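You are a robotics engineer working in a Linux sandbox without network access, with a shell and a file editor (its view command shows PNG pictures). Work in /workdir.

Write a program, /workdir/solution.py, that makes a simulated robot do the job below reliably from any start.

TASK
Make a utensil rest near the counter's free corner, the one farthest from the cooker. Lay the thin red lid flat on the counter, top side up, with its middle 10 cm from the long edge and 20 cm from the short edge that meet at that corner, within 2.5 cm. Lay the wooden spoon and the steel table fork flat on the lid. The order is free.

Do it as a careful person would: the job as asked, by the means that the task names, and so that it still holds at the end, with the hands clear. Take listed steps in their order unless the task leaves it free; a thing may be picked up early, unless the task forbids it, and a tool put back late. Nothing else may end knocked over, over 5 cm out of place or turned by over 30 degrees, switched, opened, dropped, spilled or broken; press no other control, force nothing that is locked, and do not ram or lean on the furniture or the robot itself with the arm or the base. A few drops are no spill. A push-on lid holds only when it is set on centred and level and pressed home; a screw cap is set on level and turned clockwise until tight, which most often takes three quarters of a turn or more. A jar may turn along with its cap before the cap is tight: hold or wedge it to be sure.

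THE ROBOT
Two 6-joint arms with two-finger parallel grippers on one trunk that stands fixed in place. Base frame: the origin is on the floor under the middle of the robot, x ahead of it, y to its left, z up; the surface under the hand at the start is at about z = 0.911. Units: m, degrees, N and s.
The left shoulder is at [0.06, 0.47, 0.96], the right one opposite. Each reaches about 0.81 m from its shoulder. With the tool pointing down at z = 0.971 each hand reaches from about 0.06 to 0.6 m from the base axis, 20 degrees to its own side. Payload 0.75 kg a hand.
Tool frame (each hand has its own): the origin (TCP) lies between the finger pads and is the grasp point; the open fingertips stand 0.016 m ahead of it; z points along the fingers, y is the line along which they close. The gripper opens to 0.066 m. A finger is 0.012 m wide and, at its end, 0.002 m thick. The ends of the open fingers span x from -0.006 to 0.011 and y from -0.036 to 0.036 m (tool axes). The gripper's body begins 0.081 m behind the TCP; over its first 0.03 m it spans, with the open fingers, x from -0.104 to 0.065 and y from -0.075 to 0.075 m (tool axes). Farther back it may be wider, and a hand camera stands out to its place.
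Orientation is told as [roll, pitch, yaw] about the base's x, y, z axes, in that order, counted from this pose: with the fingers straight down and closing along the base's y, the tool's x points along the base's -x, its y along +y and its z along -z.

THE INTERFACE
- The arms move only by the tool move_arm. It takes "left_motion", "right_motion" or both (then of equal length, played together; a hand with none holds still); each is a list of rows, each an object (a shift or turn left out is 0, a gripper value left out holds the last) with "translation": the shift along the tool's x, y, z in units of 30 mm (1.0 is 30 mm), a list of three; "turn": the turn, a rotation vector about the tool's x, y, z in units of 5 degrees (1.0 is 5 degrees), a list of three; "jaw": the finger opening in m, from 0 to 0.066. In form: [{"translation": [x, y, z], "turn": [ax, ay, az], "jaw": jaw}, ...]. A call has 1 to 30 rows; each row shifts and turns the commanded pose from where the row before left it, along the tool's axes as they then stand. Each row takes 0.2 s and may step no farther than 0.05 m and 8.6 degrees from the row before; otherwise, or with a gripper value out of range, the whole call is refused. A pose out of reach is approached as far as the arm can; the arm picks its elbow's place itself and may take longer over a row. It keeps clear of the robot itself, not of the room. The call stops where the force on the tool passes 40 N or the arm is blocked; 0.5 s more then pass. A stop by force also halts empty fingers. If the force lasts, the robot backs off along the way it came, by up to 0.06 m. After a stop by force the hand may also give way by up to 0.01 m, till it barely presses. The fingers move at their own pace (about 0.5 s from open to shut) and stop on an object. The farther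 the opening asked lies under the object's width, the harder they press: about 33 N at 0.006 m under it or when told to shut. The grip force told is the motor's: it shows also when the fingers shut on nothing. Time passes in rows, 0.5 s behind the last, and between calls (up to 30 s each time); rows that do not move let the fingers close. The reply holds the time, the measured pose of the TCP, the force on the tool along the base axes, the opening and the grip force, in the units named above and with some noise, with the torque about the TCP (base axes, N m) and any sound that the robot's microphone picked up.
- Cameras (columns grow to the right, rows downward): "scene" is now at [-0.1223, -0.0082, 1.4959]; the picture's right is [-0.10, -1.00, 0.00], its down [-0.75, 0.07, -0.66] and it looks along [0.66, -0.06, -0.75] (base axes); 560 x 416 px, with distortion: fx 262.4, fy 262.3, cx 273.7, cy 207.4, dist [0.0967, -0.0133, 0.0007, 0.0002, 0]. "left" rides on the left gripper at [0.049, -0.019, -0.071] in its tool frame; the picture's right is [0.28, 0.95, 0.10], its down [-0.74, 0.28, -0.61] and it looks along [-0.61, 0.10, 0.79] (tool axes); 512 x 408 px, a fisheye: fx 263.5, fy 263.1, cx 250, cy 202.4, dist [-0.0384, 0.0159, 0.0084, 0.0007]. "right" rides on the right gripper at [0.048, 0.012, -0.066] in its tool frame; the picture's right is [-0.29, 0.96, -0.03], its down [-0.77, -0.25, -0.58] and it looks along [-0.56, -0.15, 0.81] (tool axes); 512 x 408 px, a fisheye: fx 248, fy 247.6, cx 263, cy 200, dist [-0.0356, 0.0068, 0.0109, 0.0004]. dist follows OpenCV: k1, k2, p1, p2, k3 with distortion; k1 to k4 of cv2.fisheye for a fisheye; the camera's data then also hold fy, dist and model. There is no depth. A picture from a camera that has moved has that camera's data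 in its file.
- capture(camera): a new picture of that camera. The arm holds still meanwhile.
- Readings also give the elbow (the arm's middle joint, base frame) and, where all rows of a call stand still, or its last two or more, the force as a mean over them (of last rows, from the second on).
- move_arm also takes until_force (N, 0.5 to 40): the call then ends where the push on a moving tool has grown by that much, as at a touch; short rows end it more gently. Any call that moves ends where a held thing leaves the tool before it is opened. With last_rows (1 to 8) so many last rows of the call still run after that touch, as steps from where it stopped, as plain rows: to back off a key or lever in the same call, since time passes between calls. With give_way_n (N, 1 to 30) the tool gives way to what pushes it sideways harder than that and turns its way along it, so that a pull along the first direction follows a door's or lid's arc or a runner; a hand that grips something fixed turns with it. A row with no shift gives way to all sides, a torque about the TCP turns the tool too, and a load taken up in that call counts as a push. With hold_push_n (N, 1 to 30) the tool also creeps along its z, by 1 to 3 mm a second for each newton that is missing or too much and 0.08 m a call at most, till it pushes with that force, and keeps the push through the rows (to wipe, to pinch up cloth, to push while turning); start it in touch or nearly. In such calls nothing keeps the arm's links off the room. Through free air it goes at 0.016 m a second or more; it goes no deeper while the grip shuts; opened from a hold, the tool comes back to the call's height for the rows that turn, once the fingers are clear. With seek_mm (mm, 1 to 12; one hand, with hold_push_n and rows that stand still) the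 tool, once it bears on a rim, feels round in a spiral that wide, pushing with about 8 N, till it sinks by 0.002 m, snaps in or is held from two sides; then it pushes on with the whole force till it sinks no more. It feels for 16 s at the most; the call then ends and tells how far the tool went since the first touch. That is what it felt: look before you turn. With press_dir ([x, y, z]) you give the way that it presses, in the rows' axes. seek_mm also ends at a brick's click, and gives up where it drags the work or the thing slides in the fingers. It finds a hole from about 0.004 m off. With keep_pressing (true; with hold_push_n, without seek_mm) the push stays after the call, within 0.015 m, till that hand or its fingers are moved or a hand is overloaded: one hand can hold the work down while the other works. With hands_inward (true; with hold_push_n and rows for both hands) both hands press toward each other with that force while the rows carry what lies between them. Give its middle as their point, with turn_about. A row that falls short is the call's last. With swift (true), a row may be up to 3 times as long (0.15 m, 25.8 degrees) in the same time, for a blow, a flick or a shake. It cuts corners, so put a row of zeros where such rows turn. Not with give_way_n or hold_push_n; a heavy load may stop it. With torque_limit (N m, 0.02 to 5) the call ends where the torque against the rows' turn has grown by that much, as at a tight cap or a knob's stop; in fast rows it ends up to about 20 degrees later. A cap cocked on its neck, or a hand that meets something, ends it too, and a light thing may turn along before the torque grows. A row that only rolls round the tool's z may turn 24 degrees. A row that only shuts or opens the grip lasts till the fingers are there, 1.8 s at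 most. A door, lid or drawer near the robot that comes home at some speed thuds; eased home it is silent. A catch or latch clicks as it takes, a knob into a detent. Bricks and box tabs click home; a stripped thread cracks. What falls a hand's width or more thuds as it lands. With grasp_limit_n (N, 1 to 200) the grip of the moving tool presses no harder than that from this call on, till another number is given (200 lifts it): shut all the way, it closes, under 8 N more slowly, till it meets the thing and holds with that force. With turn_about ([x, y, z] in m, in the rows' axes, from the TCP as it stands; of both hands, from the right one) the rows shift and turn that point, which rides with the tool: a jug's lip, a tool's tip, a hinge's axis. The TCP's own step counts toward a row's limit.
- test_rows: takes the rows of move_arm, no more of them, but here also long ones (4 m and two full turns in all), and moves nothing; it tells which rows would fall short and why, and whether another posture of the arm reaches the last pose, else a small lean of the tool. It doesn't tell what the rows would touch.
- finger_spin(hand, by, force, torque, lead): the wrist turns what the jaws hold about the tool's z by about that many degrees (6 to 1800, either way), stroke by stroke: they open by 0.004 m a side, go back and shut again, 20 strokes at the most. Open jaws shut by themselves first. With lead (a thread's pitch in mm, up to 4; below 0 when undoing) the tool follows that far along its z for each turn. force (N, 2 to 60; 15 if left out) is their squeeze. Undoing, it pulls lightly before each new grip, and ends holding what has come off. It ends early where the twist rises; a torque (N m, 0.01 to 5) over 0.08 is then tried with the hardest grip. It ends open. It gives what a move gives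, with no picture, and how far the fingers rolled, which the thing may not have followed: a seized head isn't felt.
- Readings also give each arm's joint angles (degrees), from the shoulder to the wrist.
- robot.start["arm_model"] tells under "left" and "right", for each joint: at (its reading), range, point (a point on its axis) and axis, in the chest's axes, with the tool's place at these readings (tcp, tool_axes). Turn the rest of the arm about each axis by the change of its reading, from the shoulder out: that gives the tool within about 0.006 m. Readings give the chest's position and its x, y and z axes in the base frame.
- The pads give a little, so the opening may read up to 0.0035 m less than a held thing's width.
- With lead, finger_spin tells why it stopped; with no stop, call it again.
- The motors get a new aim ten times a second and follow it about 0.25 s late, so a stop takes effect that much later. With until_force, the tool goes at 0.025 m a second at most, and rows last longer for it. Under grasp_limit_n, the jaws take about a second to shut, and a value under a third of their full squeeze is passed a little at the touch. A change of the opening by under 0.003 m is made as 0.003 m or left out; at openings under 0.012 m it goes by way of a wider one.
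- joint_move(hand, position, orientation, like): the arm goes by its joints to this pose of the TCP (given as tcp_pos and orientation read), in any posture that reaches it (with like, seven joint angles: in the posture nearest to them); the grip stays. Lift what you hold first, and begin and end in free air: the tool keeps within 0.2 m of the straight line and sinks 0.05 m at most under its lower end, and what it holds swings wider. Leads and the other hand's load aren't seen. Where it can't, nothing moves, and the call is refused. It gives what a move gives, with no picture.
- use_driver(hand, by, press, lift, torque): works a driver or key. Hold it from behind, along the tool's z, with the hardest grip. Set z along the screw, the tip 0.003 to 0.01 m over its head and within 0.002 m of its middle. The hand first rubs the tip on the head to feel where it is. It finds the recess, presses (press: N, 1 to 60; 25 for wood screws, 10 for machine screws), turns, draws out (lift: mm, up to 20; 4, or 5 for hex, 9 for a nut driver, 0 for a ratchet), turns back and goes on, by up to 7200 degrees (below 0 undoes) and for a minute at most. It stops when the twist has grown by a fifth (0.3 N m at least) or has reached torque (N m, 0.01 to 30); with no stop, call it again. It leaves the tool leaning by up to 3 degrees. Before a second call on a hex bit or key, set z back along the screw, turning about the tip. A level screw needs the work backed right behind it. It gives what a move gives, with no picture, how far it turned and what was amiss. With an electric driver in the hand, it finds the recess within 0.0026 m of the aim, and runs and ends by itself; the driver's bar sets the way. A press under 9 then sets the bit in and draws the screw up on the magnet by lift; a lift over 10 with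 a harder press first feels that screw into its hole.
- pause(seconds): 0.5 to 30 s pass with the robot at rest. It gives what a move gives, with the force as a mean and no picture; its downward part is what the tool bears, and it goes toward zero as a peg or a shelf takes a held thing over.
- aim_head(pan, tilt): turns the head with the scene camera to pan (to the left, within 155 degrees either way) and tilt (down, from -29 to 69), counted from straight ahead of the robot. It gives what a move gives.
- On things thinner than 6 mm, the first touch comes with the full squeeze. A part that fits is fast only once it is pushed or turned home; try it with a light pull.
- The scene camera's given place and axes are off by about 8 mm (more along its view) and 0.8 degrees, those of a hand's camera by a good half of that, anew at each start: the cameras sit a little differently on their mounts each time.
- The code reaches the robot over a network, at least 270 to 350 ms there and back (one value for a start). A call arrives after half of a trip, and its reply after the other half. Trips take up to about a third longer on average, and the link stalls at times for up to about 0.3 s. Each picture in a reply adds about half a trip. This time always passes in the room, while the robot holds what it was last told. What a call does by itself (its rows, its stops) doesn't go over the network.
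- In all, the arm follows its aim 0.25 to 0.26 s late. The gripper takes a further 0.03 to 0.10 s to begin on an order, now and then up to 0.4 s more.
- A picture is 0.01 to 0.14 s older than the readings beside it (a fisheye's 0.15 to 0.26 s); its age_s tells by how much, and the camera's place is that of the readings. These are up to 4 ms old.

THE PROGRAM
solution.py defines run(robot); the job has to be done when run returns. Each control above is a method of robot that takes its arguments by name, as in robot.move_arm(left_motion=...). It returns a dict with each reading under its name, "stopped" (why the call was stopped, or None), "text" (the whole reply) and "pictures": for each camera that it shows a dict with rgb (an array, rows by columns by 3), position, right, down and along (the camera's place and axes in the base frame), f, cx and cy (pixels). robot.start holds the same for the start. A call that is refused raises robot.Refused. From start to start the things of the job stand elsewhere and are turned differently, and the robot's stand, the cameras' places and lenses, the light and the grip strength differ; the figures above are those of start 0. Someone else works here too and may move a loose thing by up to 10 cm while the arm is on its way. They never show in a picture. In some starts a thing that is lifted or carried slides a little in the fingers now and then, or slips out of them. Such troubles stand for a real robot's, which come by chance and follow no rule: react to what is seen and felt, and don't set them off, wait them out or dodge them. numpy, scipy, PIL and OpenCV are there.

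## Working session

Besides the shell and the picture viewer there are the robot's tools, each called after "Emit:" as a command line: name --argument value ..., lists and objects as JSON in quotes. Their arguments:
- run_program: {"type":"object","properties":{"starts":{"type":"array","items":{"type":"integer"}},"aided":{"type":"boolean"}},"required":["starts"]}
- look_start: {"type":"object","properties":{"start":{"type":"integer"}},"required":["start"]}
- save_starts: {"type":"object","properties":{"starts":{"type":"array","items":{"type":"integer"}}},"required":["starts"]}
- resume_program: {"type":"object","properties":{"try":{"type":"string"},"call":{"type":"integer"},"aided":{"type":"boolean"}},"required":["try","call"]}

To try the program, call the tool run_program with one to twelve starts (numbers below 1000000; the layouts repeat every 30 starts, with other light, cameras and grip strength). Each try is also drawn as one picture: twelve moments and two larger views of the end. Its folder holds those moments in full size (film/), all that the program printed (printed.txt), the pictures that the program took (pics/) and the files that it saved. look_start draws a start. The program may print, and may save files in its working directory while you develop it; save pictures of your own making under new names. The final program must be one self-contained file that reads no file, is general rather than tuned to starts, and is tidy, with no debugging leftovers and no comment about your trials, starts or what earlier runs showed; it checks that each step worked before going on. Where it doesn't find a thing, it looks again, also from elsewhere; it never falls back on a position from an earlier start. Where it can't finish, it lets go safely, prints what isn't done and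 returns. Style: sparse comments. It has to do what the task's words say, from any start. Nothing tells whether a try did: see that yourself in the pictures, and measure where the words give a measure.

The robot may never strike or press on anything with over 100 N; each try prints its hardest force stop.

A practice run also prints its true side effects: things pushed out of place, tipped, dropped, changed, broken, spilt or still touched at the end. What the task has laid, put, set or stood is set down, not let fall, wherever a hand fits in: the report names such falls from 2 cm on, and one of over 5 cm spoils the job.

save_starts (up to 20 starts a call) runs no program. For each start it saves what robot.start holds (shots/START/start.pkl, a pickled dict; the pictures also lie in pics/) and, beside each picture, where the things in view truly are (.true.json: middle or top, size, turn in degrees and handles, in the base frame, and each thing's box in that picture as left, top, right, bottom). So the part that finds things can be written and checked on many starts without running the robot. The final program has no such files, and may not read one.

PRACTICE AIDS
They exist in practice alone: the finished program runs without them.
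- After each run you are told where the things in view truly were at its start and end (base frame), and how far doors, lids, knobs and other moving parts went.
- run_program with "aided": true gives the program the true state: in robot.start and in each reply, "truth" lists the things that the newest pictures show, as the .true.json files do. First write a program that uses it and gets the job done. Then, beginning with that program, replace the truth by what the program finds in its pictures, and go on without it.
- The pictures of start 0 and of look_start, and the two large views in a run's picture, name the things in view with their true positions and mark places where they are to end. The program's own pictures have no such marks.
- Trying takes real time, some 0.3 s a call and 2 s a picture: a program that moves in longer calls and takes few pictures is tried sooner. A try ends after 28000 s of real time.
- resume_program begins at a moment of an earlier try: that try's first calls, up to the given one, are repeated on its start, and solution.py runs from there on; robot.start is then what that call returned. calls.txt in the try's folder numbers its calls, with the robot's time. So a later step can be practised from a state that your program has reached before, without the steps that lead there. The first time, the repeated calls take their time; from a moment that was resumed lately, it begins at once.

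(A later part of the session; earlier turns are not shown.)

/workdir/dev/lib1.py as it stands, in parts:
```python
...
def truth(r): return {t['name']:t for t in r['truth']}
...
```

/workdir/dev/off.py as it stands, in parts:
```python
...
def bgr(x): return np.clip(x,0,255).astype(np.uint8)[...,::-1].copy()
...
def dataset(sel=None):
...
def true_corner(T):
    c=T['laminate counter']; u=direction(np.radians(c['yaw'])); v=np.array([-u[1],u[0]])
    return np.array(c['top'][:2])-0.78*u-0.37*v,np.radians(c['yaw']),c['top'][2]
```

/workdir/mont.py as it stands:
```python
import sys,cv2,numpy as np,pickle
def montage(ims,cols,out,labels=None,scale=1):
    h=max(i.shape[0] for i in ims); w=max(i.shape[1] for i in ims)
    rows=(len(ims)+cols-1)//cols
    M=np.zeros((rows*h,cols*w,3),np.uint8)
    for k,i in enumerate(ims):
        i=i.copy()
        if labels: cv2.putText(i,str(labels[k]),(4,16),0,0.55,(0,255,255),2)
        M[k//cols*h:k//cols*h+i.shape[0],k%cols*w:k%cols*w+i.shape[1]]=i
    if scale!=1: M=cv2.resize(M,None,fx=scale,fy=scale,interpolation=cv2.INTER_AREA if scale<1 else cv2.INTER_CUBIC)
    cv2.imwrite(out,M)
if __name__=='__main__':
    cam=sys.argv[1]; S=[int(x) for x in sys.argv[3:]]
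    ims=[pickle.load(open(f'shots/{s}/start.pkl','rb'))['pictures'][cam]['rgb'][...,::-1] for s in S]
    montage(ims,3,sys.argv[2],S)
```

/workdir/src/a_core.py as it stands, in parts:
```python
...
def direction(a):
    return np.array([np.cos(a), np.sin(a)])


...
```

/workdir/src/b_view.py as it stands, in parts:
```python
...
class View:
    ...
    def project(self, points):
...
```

```bash
cd /workdir; cat src/b_view.py; cat src/z_debug.py; cat build.sh; ls dev; cat dev/off.py
```

```text
# ---------------------------------------------------------------- pictures

class Grid:
    """A level raster; rows run along the base's x, columns along its y."""

    def __init__(self, low, high, cell):
        self.cell = cell
        self.low = np.round(np.asarray(low[:2]) / cell) * cell
        self.shape = tuple(np.round((np.asarray(high[:2]) - self.low) / cell).astype(int))

    @classmethod
    def around(cls, centre, half, cell):
        return cls(np.asarray(centre[:2]) - half, np.asarray(centre[:2]) + half, cell)

    def xy(self, index):
        return self.low + np.asarray(index) * self.cell

    def index(self, xy):
        return (np.asarray(xy)[..., :2] - self.low) / self.cell

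    def points(self, z):
        xy = self.xy(np.moveaxis(np.indices(self.shape), 0, -1))
        return np.dstack([xy, np.full(self.shape, z)])


class View:
    """A picture with its lens and its camera's pose."""

    def __init__(self, picture, arm=None):
        self.lens, self.arm = picture, arm
        self.rgb = picture['rgb'].astype(np.float32)
        self.given = np.array(picture['position'], float), camera_axes(picture)
        if arm:
            R = self.given[1] @ arm.mount[1].T
            self.joints = arm.inverse(self.given[0] - R @ arm.mount[0], R)

    def pose(self):
        arm = self.arm
        if not arm:
            return self.given
        p, R = arm.forward(self.joints + arm.offsets)
        return p + R @ (arm.mount[0] + arm.mount_error[:3]), R @ turn(arm.mount_error[3:]) @ arm.mount[1]

    def project(self, points):
        position, R = self.pose()
        x, y, z = np.moveaxis(((points - position) @ R).astype(np.float32), -1, 0)
        k = self.lens['dist']
        r = np.hypot(x, y) + 1e-9
        angle = np.arctan2(r, z)
        if self.lens['model'] == 'fisheye':
            t = angle ** 2
            scale = angle * (1 + t * (k[0] + t * (k[1] + t * (k[2] + t * k[3])))) / r
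            u, v = x * scale, y * scale
        else:
            x, y = x / np.maximum(z, 1e-3), y / np.maximum(z, 1e-3)
            t = np.minimum(x * x + y * y, 4)
            scale = 1 + t * (k[0] + t * (k[1] + t * k[4]))
            u = x * scale + 2 * k[2] * x * y + k[3] * (t + 2 * x * x)
            v = y * scale + 2 * k[3] * x * y + k[2] * (t + 2 * y * y)
        u = np.where(angle < 1.15, u * self.lens['f'] + self.lens['cx'], -99)
        return u.astype(np.float32), (v * self.lens['fy'] + self.lens['cy']).astype(np.float32)

    def flatten(self, image, grid, z):
        """The image as it lies on the level plane at height z."""
        return cv2.remap(image, *self.project(grid.points(z)), cv2.INTER_LINEAR)


def blur(image, sigma):
    return cv2.GaussianBlur(image, (0, 0), sigma)


def masked_blur(image, mask, sigma):
    mask = mask.astype(np.float32)
    if image.ndim == 3:
        return blur(image * mask[..., None], sigma) / (blur(mask, sigma)[..., None] + 1e-6)
    return blur(image * mask, sigma) / (blur(mask, sigma) + 1e-6)


# ---------------------------------------------------------------- calibration

class Calibration:
    """Finds the joint offsets, the hand cameras' seats and the counter's height.

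    They are the values with which the laminate's pattern lines up between hand pictures
    and with which fingertips that touch the counter lie in its plane.
    """
    CELL, PATCH = 0.0015, 16
    SPREAD = np.r_[np.radians([1.0, 1.5, 2.0, 3.0, 2.5, 2.0]), [0.005] * 3, np.radians([0.4] * 3)]

    def __init__(self, arms):
        self.arms = arms
        self.counter = COUNTER_GUESS
        self.views, self.pairs, self.touches = [], [], []

    def texture(self, view, grid):
        flat = view.flatten(view.rgb, grid, self.counter)
        grey = flat.mean(2)
        tint = flat / (grey[..., None] + 1)
        near = np.linalg.norm(grid.points(0)[..., :2] - view.pose()[0][:2], axis=2) < 0.36
        bright = near & (grey > 0.45 * np.percentile(grey, 95)) & (grey > 40)
        if bright.sum() < 500:
            return np.zeros(grid.shape, np.float32), np.zeros(grid.shape, bool)
        bare = near & (np.abs(tint - np.median(tint[bright], axis=0)).max(2) < 0.06)
        bare = ndi.binary_erosion(bare & (grey > 0.6 * np.median(grey[bright])), iterations=4)
        log = np.log(grey + 1)
        detail = masked_blur(log, bare, 1.2) - masked_blur(log, bare, 5)
        return np.clip(detail * bare, -0.025, 0.025), bare

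    def match(self, first, second, grid, textures, search):
        """Rays of the two views, in their cameras' axes, that show the same spots."""
        (a, seen_a), (b, seen_b) = textures
        r, size = self.PATCH, 2 * self.PATCH + 1
        shared = cv2.blur((seen_a & seen_b).astype(np.float32), (size, size)) > 0.9
        found = []
        for i, j in itertools.product(*(range(r + search, n - r - search, 16) for n in grid.shape)):
            patch = a[i - r:i + r + 1, j - r:j + r + 1]
            if not shared[i, j] or (np.abs(patch) > 0.024).mean() > 0.03 or patch.std() < 5e-4:
                continue
            area = b[i - r - search:i + r + search + 1, j - r - search:j + r + search + 1]
            score = cv2.matchTemplate(area, patch, cv2.TM_CCOEFF_NORMED)
            k, m = np.unravel_index(score.argmax(), score.shape)
            if score[k, m] > 0.5 and 0 < min(k, m) and max(k, m) < 2 * search:
                found.append([(i, j), (i + k - search + peak_offset(score[k - 1:k + 2, m]),
                                       j + m - search + peak_offset(score[k, m - 1:m + 2]))])
        if len(found) < 6:
            return None
        spots = grid.xy(np.array(found))
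        rays = []
        for n, view in enumerate((first, second)):
            position, R = view.pose()
            rays.append((np.c_[spots[:, n], np.full(len(spots), self.counter)] - position) @ R)
        return first, second, rays

    def values(self):
        return np.concatenate([np.r_[arm.offsets, arm.mount_error] for arm in self.arms] + [[self.counter]])

    def assign(self, x):
        for n, arm in enumerate(self.arms):
            arm.offsets, arm.mount_error = x[12 * n:12 * n + 6], x[12 * n + 6:12 * n + 12]
        self.counter = x[-1]

    def misfits(self, x):
        """Gaps in mm between matched spots, and between touching fingertips and the counter."""
        self.assign(x)
        poses = {view: view.pose() for view in self.views}
        gaps = [np.zeros((0, 2))]
        for first, second, rays in self.pairs:
            spots, heights = [], []
            for view, ray in zip((first, second), rays):
                position, R = poses[view]
                d = ray @ R.T
                heights.append(position[2] - self.counter)
                spots.append(position[:2] - d[:, :2] * heights[-1] / d[:, 2:])
            gaps.append((spots[0] - spots[1]) * 0.22 / np.mean(heights))
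        for arm, joints, gap in self.touches:
            gaps.append([[lowest_tip(*arm.forward(joints + arm.offsets), gap) - self.counter, 0.0]])
        return 1000 * np.concatenate(gaps)

    def solve(self, tolerances):
        x = self.values()
        centre = np.append(np.zeros(len(x) - 1), COUNTER_GUESS)
        spread = np.append(np.tile(self.SPREAD, len(self.arms)), 0.008)
        share = np.concatenate([np.full(len(rays[0]), min(0.3, 12 / len(rays[0]))) for _, _, rays in self.pairs]
                               + [np.ones(len(self.touches))])
        for tolerance in tolerances:
            gaps = self.misfits(x)
            slopes = np.stack([(self.misfits(x + 1e-5 * e) - gaps).ravel() / 1e-5 for e in np.eye(len(x))], 1)
            weight = np.repeat(share / (1 + (gaps ** 2).sum(1) / tolerance ** 2), 2)
            x = x - np.linalg.solve(slopes.T @ (slopes * weight[:, None]) + np.diag(spread ** -2),
                                    slopes.T @ (weight * gaps.ravel()) + (x - centre) / spread ** 2)
        self.assign(x)

    def add_view(self, view):
        def apart(other):
            return np.linalg.norm(other.pose()[0] - view.pose()[0])

        own = sorted((v for v in self.views if v.arm is view.arm), key=apart)
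        others = sorted((v for v in self.views if v.arm is not view.arm), key=apart)
        partners = [v for v in own[:3] + others[:2] if apart(v) < 0.45]
        self.views.append(view)
        grid = Grid.around(view.pose()[0], 0.38, self.CELL)
        earlier = self.pairs
        rounds = [(34, (20, 12, 7, 4, 2)), (12, (4, 2, 1.5))] if len(own) < 3 else []
        for search, tolerances in (rounds + [(7, (3, 1.5))] if partners else []):
            mine = self.texture(view, grid)
            pairs = [self.match(view, v, grid, (mine, self.texture(v, grid)), search) for v in partners]
            self.pairs = earlier + [pair for pair in pairs if pair]
            self.solve(tolerances)

    def add_touch(self, arm):
        self.touches.append((arm, arm.read_joints(), arm.gap()))
        self.solve((6, 4))


def peak_offset(three):
    return (three[0] - three[2]) / (2 * (three[0] - 2 * three[1] + three[2]) - 1e-9)


def lowest_tip(p, R, gap):
    return p[2] + TIP * R[2, 2] - abs(R[2, 1]) * (gap / 2 + 0.002) + min(-0.006 * R[2, 0], 0.006 * R[2, 0])


import pickle, time
LOG=[]
import builtins
DBG=None
def dprint(*a,**k): builtins.print(*a,**k,file=DBG)
class Spy:
    def __init__(s,r): s.r=r; s.start=r.start; s.Refused=r.Refused; s.truth={}; LOG.append(('start',{},r.start)); s.see(r.start); s.t=0
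    def see(s,r):
        for t in r.get('truth') or []: s.truth[t['name']]=t
    def __getattr__(s,n):
        def f(**k):
            r=getattr(s.r,n)(**k); LOG.append((n,k,r)); s.see(r); s.t=r.get('clock',s.t); return r
        return f
def show(a,tag,target=None):
    p,R=a.pose(); pa,Ra=target or a.aimed_pose(); r=a.reply; h=a.side
    dprint(f"[{len(LOG)-1}] {tag} t={r['clock']:.0f} {h}",np.round(p,4),'err',np.round((p-pa)*1000,1),np.round(np.degrees(rotation_vector(R@Ra.T)),1),'F',r[h+'_force'],'gap',r[h+'_finger_gap'])
def showcal(c):
    x=c.values(); g=np.linalg.norm(c.misfits(x),axis=1)
    for n,a in enumerate(c.arms):
        if any(v.arm is a for v in c.views): dprint('  cal',a.side,np.round(np.degrees(a.offsets),1),np.round(a.mount_error[:3]*1000,1),np.round(np.degrees(a.mount_error[3:]),1),end='')
    dprint(' z',round(c.counter,4),'pairs',len(c.pairs),'n',len(g),'med',np.round(np.median(g),2) if len(g) else '','in',np.round((g<2).mean(),2) if len(g) else '')
def run(robot):
    global DBG
    DBG=open('dbg.txt','w')
    try: main(Spy(robot))
    finally: DBG.close(); pickle.dump(LOG,open('log.pkl','wb'))
#!/bin/bash
# usage: build.sh file...  (appended after the sources given)
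cd /workdir; cat "$@" > solution.py; python3 -m py_compile solution.py && wc -l solution.py
an1.py
ba.py
ba2.py
ba_009_start0.pkl
ba_009_start11.pkl
ba_009_start8.pkl
cache.pkl
camlib.py
e1.py
e2.py
e3.py
e4.py
e5.py
e6.py
e7.py
e8.py
fitm.py
fr.py
g1.py
g2.py
g3.py
g4.py
lib0.py
lib1.py
mk.py
off.py
reach.py
t_cal.py
import sys,pickle,time,glob,os
sys.path.insert(0,'/workdir')
from mont import montage
for f_ in sorted(glob.glob('/workdir/src/[a-y]_*.py'))+['/workdir/src/z_debug.py']: exec(compile(open(f_).read(),f_,'exec'))
def load(run_,calib=True,skip=()):
    L=pickle.load(open(f'/workdir/runs/{run_}/log.pkl','rb'))
    class R_: start=L[0][2]
    arms=[Arm(R_,s) for s in('left','right')]; cal=Calibration(arms); V=[]; T={}; last=L[0][2]
    for i,(n,k,r) in enumerate(L):
        T=dict(T)
        for t in r.get('truth') or []: T[t['name']]=t
        if 'left_tcp_pos' in r: last=r
        if n=='capture':
            c=k['camera']; v=View(r['pictures'][c],None if c=='scene' else arms[c=='right']); v.truth=T; v.i=i; v.cam=c; v.last=last; v.seen={t['name'] for t in r.get('truth') or []}; V.append(v)
            if calib and c!='scene' and last[c+'_finger_gap']>0.06 and i not in skip and last[c+'_joint angles'][3]>20: cal.add_view(v)
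    return arms,cal,V
def bgr(x): return np.clip(x,0,255).astype(np.uint8)[...,::-1].copy()
def plane(v,o,eu,ev,nu,nv,res):
    P=np.array(o)+(np.arange(nv)-nv/2)[:,None,None]*res*np.array(ev)+(np.arange(nu)-nu/2)[None,:,None]*res*np.array(eu)
    im=bgr(cv2.remap(v.rgb,*v.project(P),cv2.INTER_CUBIC))
    s=int(round(0.01/res)); im[nv//2%s::s,nu//2%s::s]=(255,0,0); im[nv//2,::3]=(0,255,0); im[::3,nu//2]=(0,255,0)
    return im
def dataset(sel=None):
    D=pickle.load(open('/workdir/dev/cache.pkl','rb'))
    for run_,d in D.items():
        if sel and int(run_.split('start')[1]) not in sel: continue
        if 'laminate counter' not in d['T']: continue
        arms,cal,V=load(run_,False); cal.assign(d['x'])
        for v in V: v.tag=d['tags'][v.i]
        cal.views=[v for v in V if v.arm]
        yield int(run_.split('start')[1]),arms,cal,V,d['T']
def true_corner(T):
    c=T['laminate counter']; u=direction(np.radians(c['yaw'])); v=np.array([-u[1],u[0]])
    return np.array(c['top'][:2])-0.78*u-0.37*v,np.radians(c['yaw']),c['top'][2]
```

```bash
cd /workdir; cat dev/e8.py; cat dev/e7.py; cat dev/mk.py; cat dev/g3.py; cat dev/g4.py; cat mont.py; cat dev/reach.py; ls runs; ls shots | head -50
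```

```text
def main(robot):
    arms=[Arm(robot,s) for s in('left','right')]; cal=Calibration(arms)
    for a in arms: a.park()
    robot.capture(camera='scene'); T=robot.truth
    lid=np.array(T['lid']['centre'])
    def corner():
        if 'laminate counter' not in T: return lid[:2]+[-0.08,0.53],direction(-np.pi/2),direction(0)
        c=T['laminate counter']; u=direction(np.radians(c['yaw'])); v=np.array([-u[1],u[0]])
        return np.array(c['top'][:2])-0.78*u-0.37*v,u,v
    k,u,v=corner(); mid=(k+lid[:2])/2+[0.12+0.1,0]
    robot.aim_head(pan=np.degrees(np.arctan2(mid[1],mid[0])),tilt=42); robot.capture(camera='scene'); robot.capture(camera='scene')
    k,u,v=corner()
    jobs=[(n,np.array(T[n]['centre'][:2]),np.radians(T[n]['yaw']),0.25) for n in('lid','wooden spoon','fork')]+[('corner',k+0.12*u+0.07*v,np.arctan2(u[1],u[0]),0.3)]
    for A in arms:
        mine=[j for j in jobs if min(arms,key=lambda a:np.linalg.norm(a.shoulder[:2]-j[1])) is A]
        if not mine: continue
        def look(p,R,tag):
            A.move(p,R,rest=1); vw=View(robot.capture(camera=A.side)['pictures'][A.side],A); LOG[-1][1]['tag']=tag; cal.add_view(vw); show(A,tag); showcal(cal)
        hd,r=A.to_polar(np.r_[mine[0][1],0],DOWNWARD)[:2]; r=min(r,0.47)
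        A.move(*A.from_polar([hd,0.3,1.12,0,0,0]))
        for dr,t,sp in((0,0,-80),(0,0,0),(0.08,20,80)):
            look(*A.from_polar([hd,r+dr,1.05,0,-np.radians(t),np.radians(sp)]),'cal')
        for n,xy,ax,d in mine:
            P=A.viewpoints(np.r_[xy,cal.counter],ax,d)
            if not P: dprint('NO VIEW',n); continue
            dprint(np.round(A.to_polar(*P[0]),2)); look(*P[0],n)
        A.park()

def tool(yaw,pitch=0,roll=0): return rot_z(yaw)@rot_y(pitch)@rot_x(roll)@DOWNWARD
def main(robot):
    arms=[Arm(robot,s) for s in('left','right')]; cal=Calibration(arms); A=arms[0]
    for a in arms: a.park(); show(a,'park')
    robot.aim_head(pan=15,tilt=48); robot.capture(camera='scene')
    def look(p,R,add=True):
        print('slack',round(A.slack(p,R),1),end=' ')
        A.move(p,R,rest=1); v=View(robot.capture(camera='left')['pictures']['left'],A); show(A,'look')
        if add: cal.add_view(v); showcal(cal)
    def at(t,R,z): 
        p=np.r_[t[:2],0]-TIP*R[:,2]; p[2]+=z-lowest_tip(p,R,0.03); return p
    T=robot.truth
    for hd,r,t,sp in((-20,0.45,0,0),(-20,0.45,0,80),(-15,0.55,20,-70)):
        look(*A.from_polar([np.radians(hd),r,1.04,0,-np.radians(t),np.radians(sp)]))
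    for n in T: print(T[n])
    lid=T['lid']; lc=np.array(lid['centre']); ly=np.radians(lid['yaw'])
    for name,s,side in(('wooden spoon',0.02,0.018),('fork',-0.015,-0.02)):
        o=T[name]; c=np.array(o['centre']); y=np.radians(o['yaw']); best=None
        for flip in(0,np.pi):
          for pit in range(-40,41,5):
            R=tool(y+flip,np.radians(pit)); p=at(c[:2]+s*direction(y),R,cal.counter)
            if A.slack(p+[0,0,0.05],R)<3: continue
            for f2 in(0,np.pi):
                R2=tool(ly+f2+flip,np.radians(pit)); p2=at(lc[:2]+side*direction(ly+np.pi/2)+(s-(0.015 if 'spoon' in name else 0))*direction(ly+f2),R2,cal.counter+0.027)
                if A.slack(p2+[0,0,0.04],R2)<3: continue
                cost=abs(pit)+3*abs(A.to_polar(p,R)[5])+3*abs(A.to_polar(p2,R2)[5])
                if best is None or cost<best[0]: best=(cost,p,R,p2,R2,pit,flip,f2)
        cost,p,R,p2,R2,pit,flip,f2=best; print(name,pit,flip,f2)
        # close-ups
        for sp in(0,75,-75):
            cp=A.to_polar(p,R); r=min(cp[1]-0.05,0.5); look(*A.from_polar([cp[0],r,0.99,0,-np.radians(10),np.radians(sp)]))
        A.move(p+[0,0,0.06],R); look(p+[0,0,0.045],R)
        A.move(p+[0,0,0.003],R,step=0.015,jaw=0.04); show(A,'low'); A.press([{}]*10); show(A,'touch')
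        print('touch resid mm',round(1000*(lowest_tip(*A.pose(),A.gap())-cal.counter),1)); cal.add_touch(A); showcal(cal)
        robot.capture(camera='left')
        A.grip(0.0); show(A,'shut'); held=A.pose(); robot.capture(camera='left')
        A.move(held[0]+[0,0,0.065],R,step=0.02); show(A,'lift'); robot.capture(camera='left'); print(robot.truth[name])
        p2[2]=held[0][2]+0.027
        A.move(p2+[0,0,0.035],R2,step=0.03); show(A,'over'); A.settle(p2+[0,0,0.03],R2); show(A,'settled',(p2+[0,0,0.03],R2))
        robot.capture(camera='left'); print(robot.truth[name])
        A.move(p2+[0,0,0.002],R2,step=0.01); show(A,'down'); A.settle(p2+[0,0,0.002],R2,within=0.002); show(A,'settled',(p2,R2))
        robot.capture(camera='left'); print(robot.truth[name])
        A.grip(A.gap()+0.012); show(A,'open'); A.move(p2+[0,0,0.08],R2,step=0.02); A.grip(WIDE); robot.capture(camera='left'); print(robot.truth[name],robot.truth['lid'])
    for sp in(0,75,-75):
        cp=A.to_polar(np.r_[lc[:2],1],R2); look(*A.from_polar([cp[0],cp[1]-0.04,1.03,0,0,np.radians(sp)]))
    A.park(); robot.capture(camera='scene')
# cache calibrated views of the collection runs
from off import *
import copyreg
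D={}
for d in sorted(glob.glob('../runs/01[23]_*')):
    run_=d.split('/')[-1]
    arms,cal,V=load(run_); L=pickle.load(open(d+'/log.pkl','rb'))
    T=V[-1].truth
    D[run_]=dict(x=cal.values(),T=T,tags={i:k.get('tag','scene') for i,(n,k,r) in enumerate(L) if n=='capture'})
pickle.dump(D,open('cache.pkl','wb'))
from off import *
ims=[];lab=[]
for s,arms,cal,V,T in dataset():
    v=[v for v in V if not v.arm][-1]; ims.append(bgr(v.rgb[:300])); lab.append(s)
montage(ims,4,'../v/a.png',lab,0.8)
from off import *
ims=[];lab=[]
for s,arms,cal,V,T in dataset():
    v=[v for v in V if v.tag==sys.argv[1]][-1]; ims.append(bgr(v.rgb[:int(sys.argv[2])])); lab.append(s)
montage(ims,5,'../v/a.png',lab,0.7)
import sys,cv2,numpy as np,pickle
def montage(ims,cols,out,labels=None,scale=1):
    h=max(i.shape[0] for i in ims); w=max(i.shape[1] for i in ims)
    rows=(len(ims)+cols-1)//cols
    M=np.zeros((rows*h,cols*w,3),np.uint8)
    for k,i in enumerate(ims):
        i=i.copy()
        if labels: cv2.putText(i,str(labels[k]),(4,16),0,0.55,(0,255,255),2)
        M[k//cols*h:k//cols*h+i.shape[0],k%cols*w:k%cols*w+i.shape[1]]=i
    if scale!=1: M=cv2.resize(M,None,fx=scale,fy=scale,interpolation=cv2.INTER_AREA if scale<1 else cv2.INTER_CUBIC)
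    cv2.imwrite(out,M)
if __name__=='__main__':
    cam=sys.argv[1]; S=[int(x) for x in sys.argv[3:]]
    ims=[pickle.load(open(f'shots/{s}/start.pkl','rb'))['pictures'][cam]['rgb'][...,::-1] for s in S]
    montage(ims,3,sys.argv[2],S)
import json,os,numpy as np
from scipy.spatial.transform import Rotation as Rot
def rv(v): return Rot.from_rotvec(v).as_matrix()
def layouts():
    L={}
    for s in sorted(int(x) for x in os.listdir('../shots')):
        f=f'../shots/{s}/pics/000_scene.true.json'
        if not os.path.exists(f): continue
        T=L.setdefault(s%30,{})
        for c in ['left','right','scene']:
            for t in json.load(open(f'../shots/{s}/pics/000_{c}.true.json'))['things']: T.setdefault(t['name'],t)
    return L
if __name__=='__main__':
  for s,T in sorted(layouts().items()):
    out=[]
    for n,(lo,hi) in(('fork',(-0.075,0.02)),('wooden spoon',(-0.12,0.07))):
        t=T[n]; c=np.array(t['centre']); y=np.radians(t['yaw']); u=np.array([np.cos(y),np.sin(y),0]); v=np.array([-u[1],u[0],0])
        best=None
        for sh in(0.47,-0.47):
          for a in np.arange(lo,hi+1e-6,0.005):
            for pit in range(-40,41,5):
              for rol in range(-35,36,5):
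                z=rv(v*np.radians(pit))@rv(u*np.radians(rol))@np.array([0,0,-1.])
                tip=c+a*u; tip[2]=t['foot_top_z'][0]
                w=tip-0.216*z+[0,0,0.02]-np.array([0.06,sh,0.96])
                if np.linalg.norm(w)<0.59:
                    cost=(a/0.06)**2+(pit/30)**2+(rol/10)**2
                    if best is None or cost<best[0]: best=(round(cost,1),'L' if sh>0 else 'R',round(float(a),3),pit,rol)
        out.append(best)
    print(s,out)
002_start1
004_start0
005_start0
006_start0
007_start0
008_start0
009_start0
009_start11
009_start8
010_start14
010_start24
011_start14
011_start24
012_start61
012_start62
012_start63
012_start64
012_start65
012_start66
012_start67
012_start68
012_start69
012_start70
012_start71
012_start72
013_start73
013_start74
013_start75
013_start76
013_start77
013_start79
013_start80
013_start81
013_start84
013_start85
013_start87
013_start88
0
1
10
11
12
13
14
15
16
17
18
19
20
21
22
23
24
25
26
27
28
29
3
30
31
32
33
34
35
36
37
38
39
4
5
6
7
8
9
```

View /workdir/start0/pics/000_scene.png

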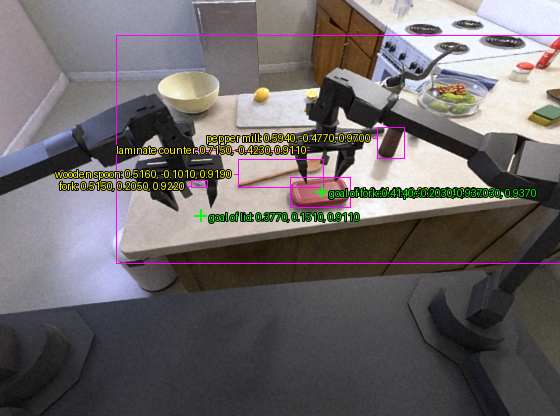

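```bash
cd /workdir/dev; python3 g3.py; ls ../v; cat ../shots/0/pics/000_scene.true.json | head -c 3000
```

```text
a.png
b.png
{"time_s": 0.0, "things": [{"name": "lid", "centre": [0.414, -0.203, 0.929], "size": [0.17, 0.098, 0.017], "yaw": -86.0, "tilt": 0, "foot_top_z": [0.921, 0.938], "box": [290, 177, 350, 207]}, {"name": "laminate counter", "top": [0.715, -0.423, 0.911], "size": [1.56, 0.74], "yaw": -85.0, "box": [116, 35, 573, 263]}, {"name": "wooden spoon", "centre": [0.516, -0.101, 0.919], "size": [0.299, 0.048, 0.016], "yaw": -74.0, "tilt": 0, "foot_top_z": [0.911, 0.927], "handles": [[0.5, -0.044, 0.917]], "box": [238, 159, 323, 187]}, {"name": "fork", "centre": [0.515, 0.205, 0.922], "size": [0.199, 0.026, 0.022], "yaw": 66.0, "tilt": 0, "foot_top_z": [0.911, 0.933], "handles": [[0.504, 0.179, 0.918]], "box": [191, 180, 207, 187]}, {"name": "pepper mill head", "centre": [0.594, -0.477, 1.054], "handles": [[0.594, -0.477, 1.053]], "moves": "turns", "axis": [0.0, 0.0, -1.0], "pivot": [0.594, -0.477, 1.05], "now": 0.0, "shut_open": [0.0, 360.0]}, {"name": "pepper mill", "centre": [0.594, -0.477, 0.97], "size": [0.056, 0.056, 0.119], "yaw": -69.0, "tilt": 0, "foot_top_z": [0.911, 1.03], "box": [377, 127, 404, 158]}]}
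```

View /workdir/v/a.png

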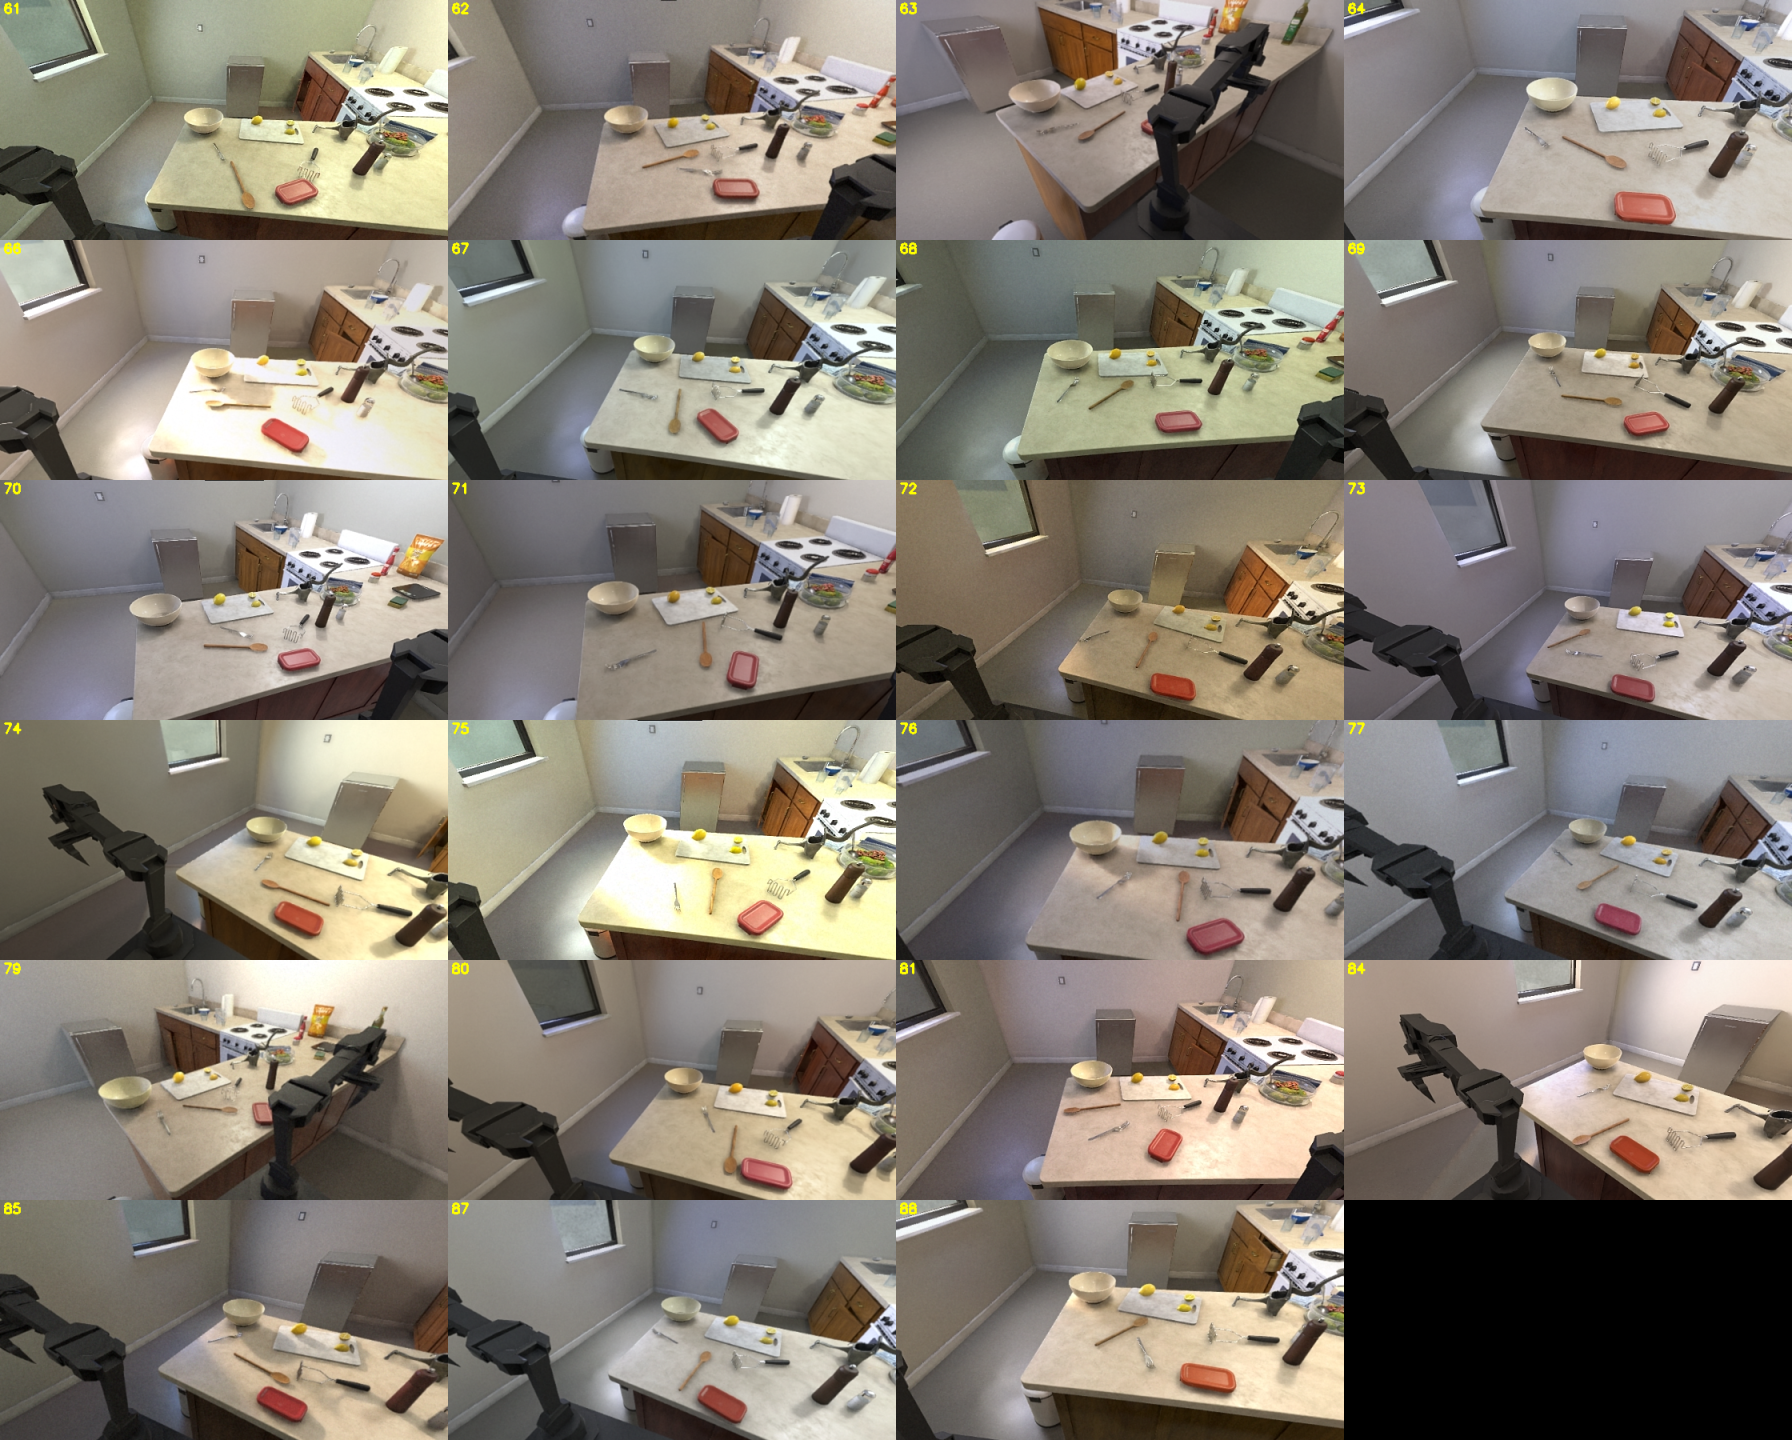

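```bash
cd /workdir/dev; cat > g5.py <<'E'
from off import *
# rectified close-ups of a thing in its own true frame
name=sys.argv[1]; tag=sys.argv[2]; z=float(sys.argv[3]); nu,nv=int(sys.argv[4]),int(sys.argv[5]); res=float(sys.argv[6])
ims=[];lab=[]
for s,arms,cal,V,T in dataset():
    v=[v for v in V if v.tag==tag][-1]; t=v.truth.get(name) or T[name]; y=np.radians(t['yaw']); c=np.r_[t['centre'][:2],cal.counter+z]
    P=c+(np.arange(nv)-nv/2)[:,None,None]*res*np.r_[direction(y-np.pi/2),0]+(np.arange(nu)-nu/2)[None,:,None]*res*np.r_[direction(y),0]
    ims.append(bgr(cv2.remap(v.rgb,*v.project(P),cv2.INTER_CUBIC))); lab.append(s)
montage(ims,4,'../v/a.png',lab,1)
E
python3 g5.py fork fork 0.006 460 170 0.0006; cp ../v/a.png ../v/b.png; python3 g5.py fork scene 0.006 460 170 0.0007
```

```text
(no output)
```

View /workdir/v/b.png

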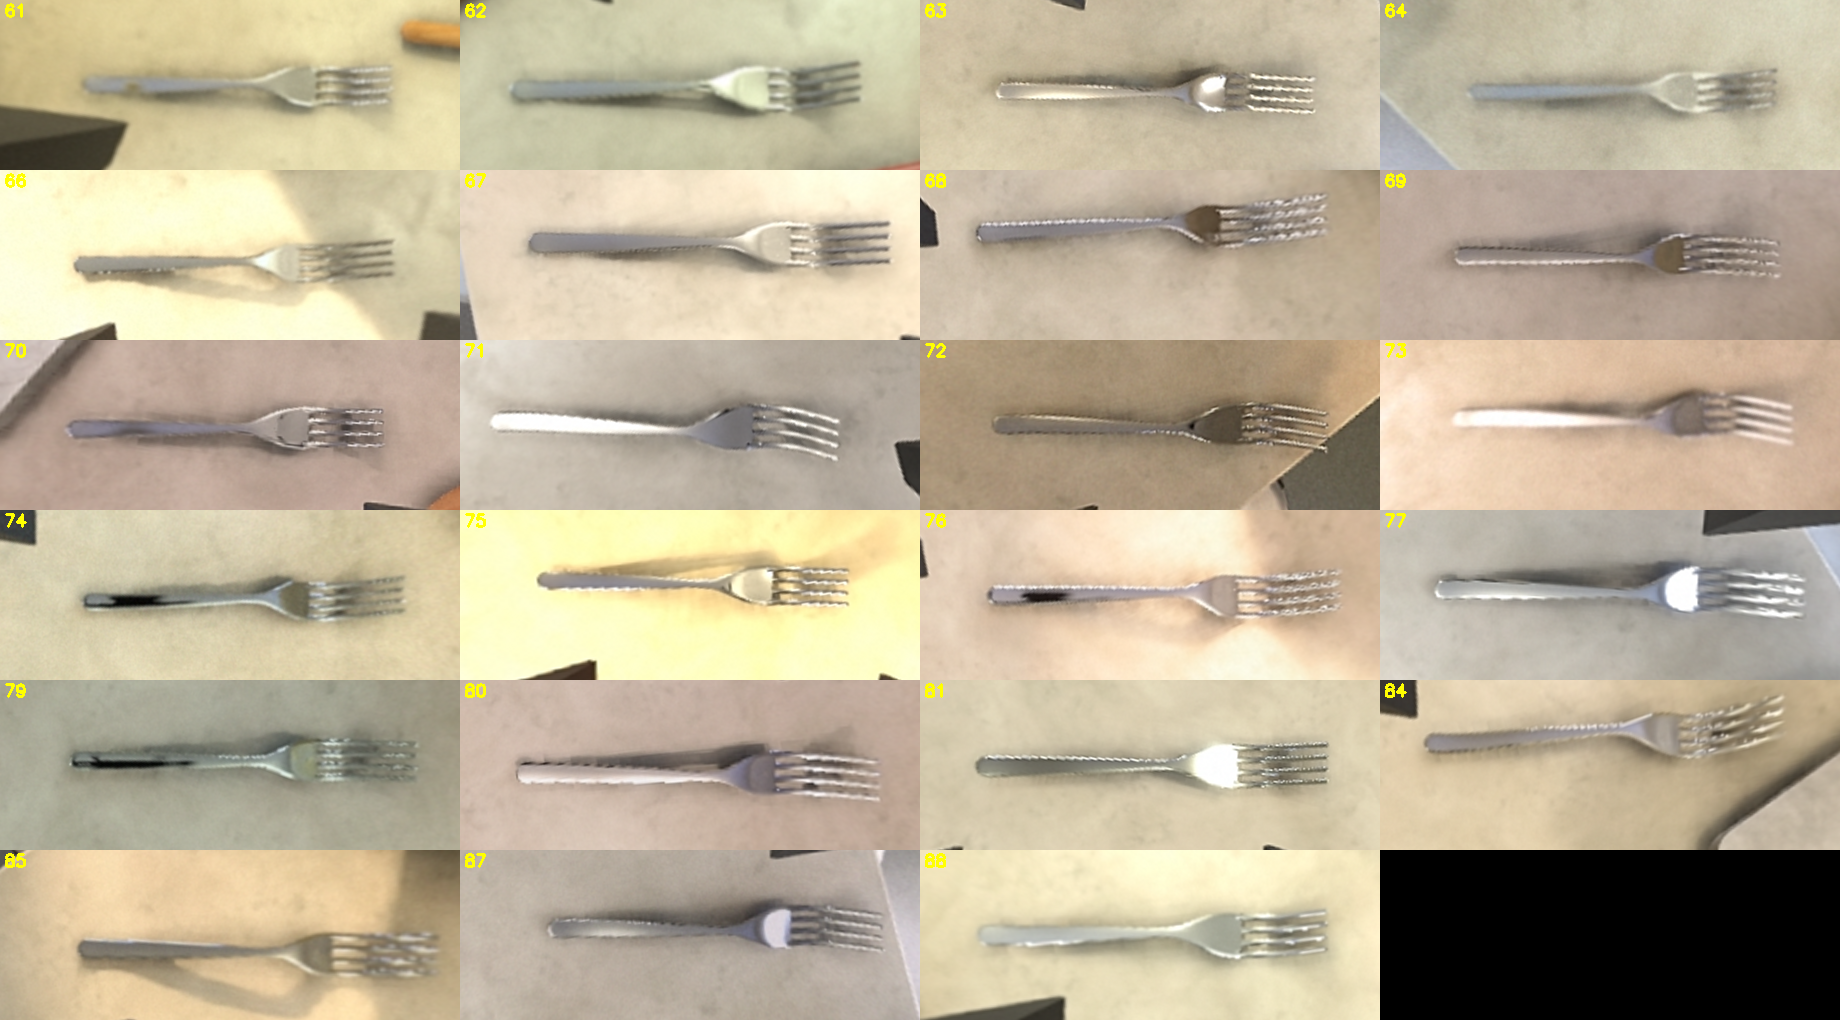

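View /workdir/v/a.png

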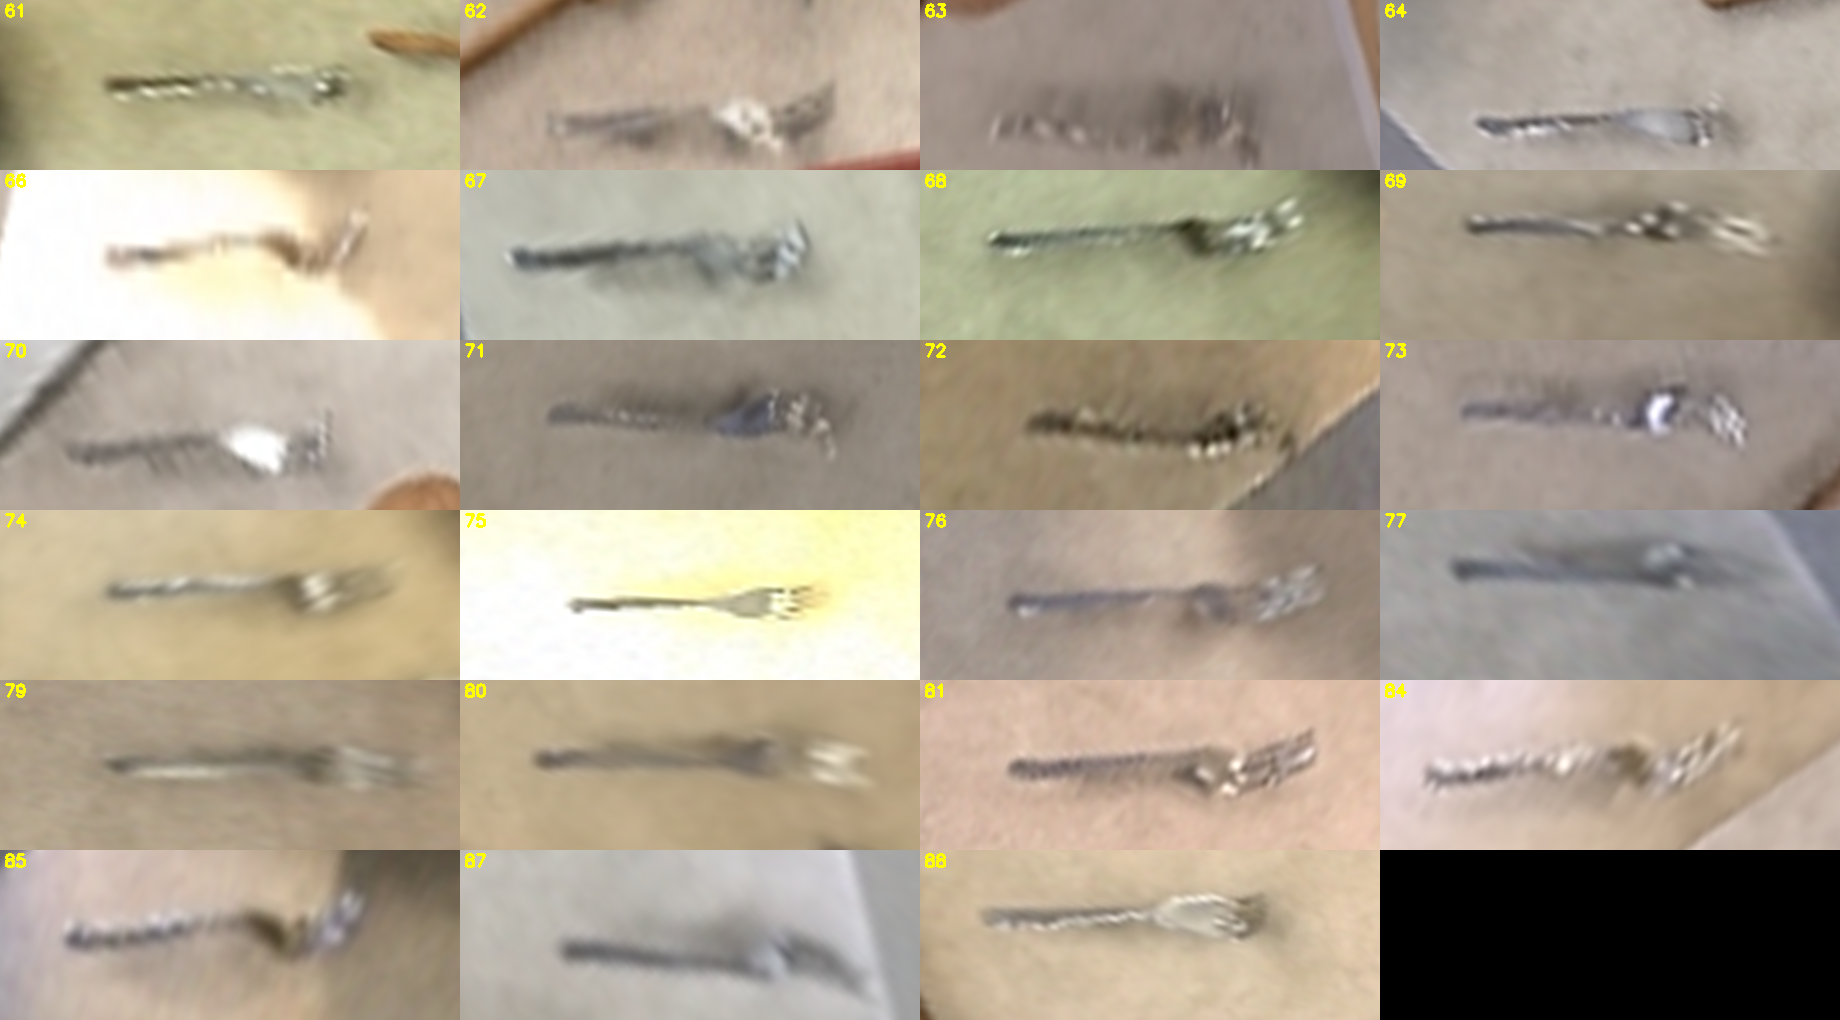

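```bash
cd /workdir/dev; cat > g6.py <<'E'
from off import *
tag=sys.argv[1]; res=float(sys.argv[2])
ims=[];lab=[]
for s,arms,cal,V,T in dataset():
    v=[v for v in V if v.tag==tag][-1]; k,y,z=true_corner(T); u=direction(y); w=direction(y+np.pi/2)
    nu,nv=370,270
    P=np.r_[k,cal.counter]+(nv-70-np.arange(nv))[:,None,None]*res*np.r_[w,0]+(np.arange(nu)-70)[None,:,None]*res*np.r_[u,0]
    im=bgr(cv2.remap(v.rgb,*v.project(P),cv2.INTER_CUBIC)); im[nv-70,::12]=(0,255,0); im[::12,70]=(0,255,0)
    ims.append(im); lab.append(s)
montage(ims,5,'../v/a.png',lab,1)
E
python3 g6.py corner 0.0014; cp ../v/a.png ../v/b.png; python3 g6.py scene 0.0025
```

```text
(no output)
```

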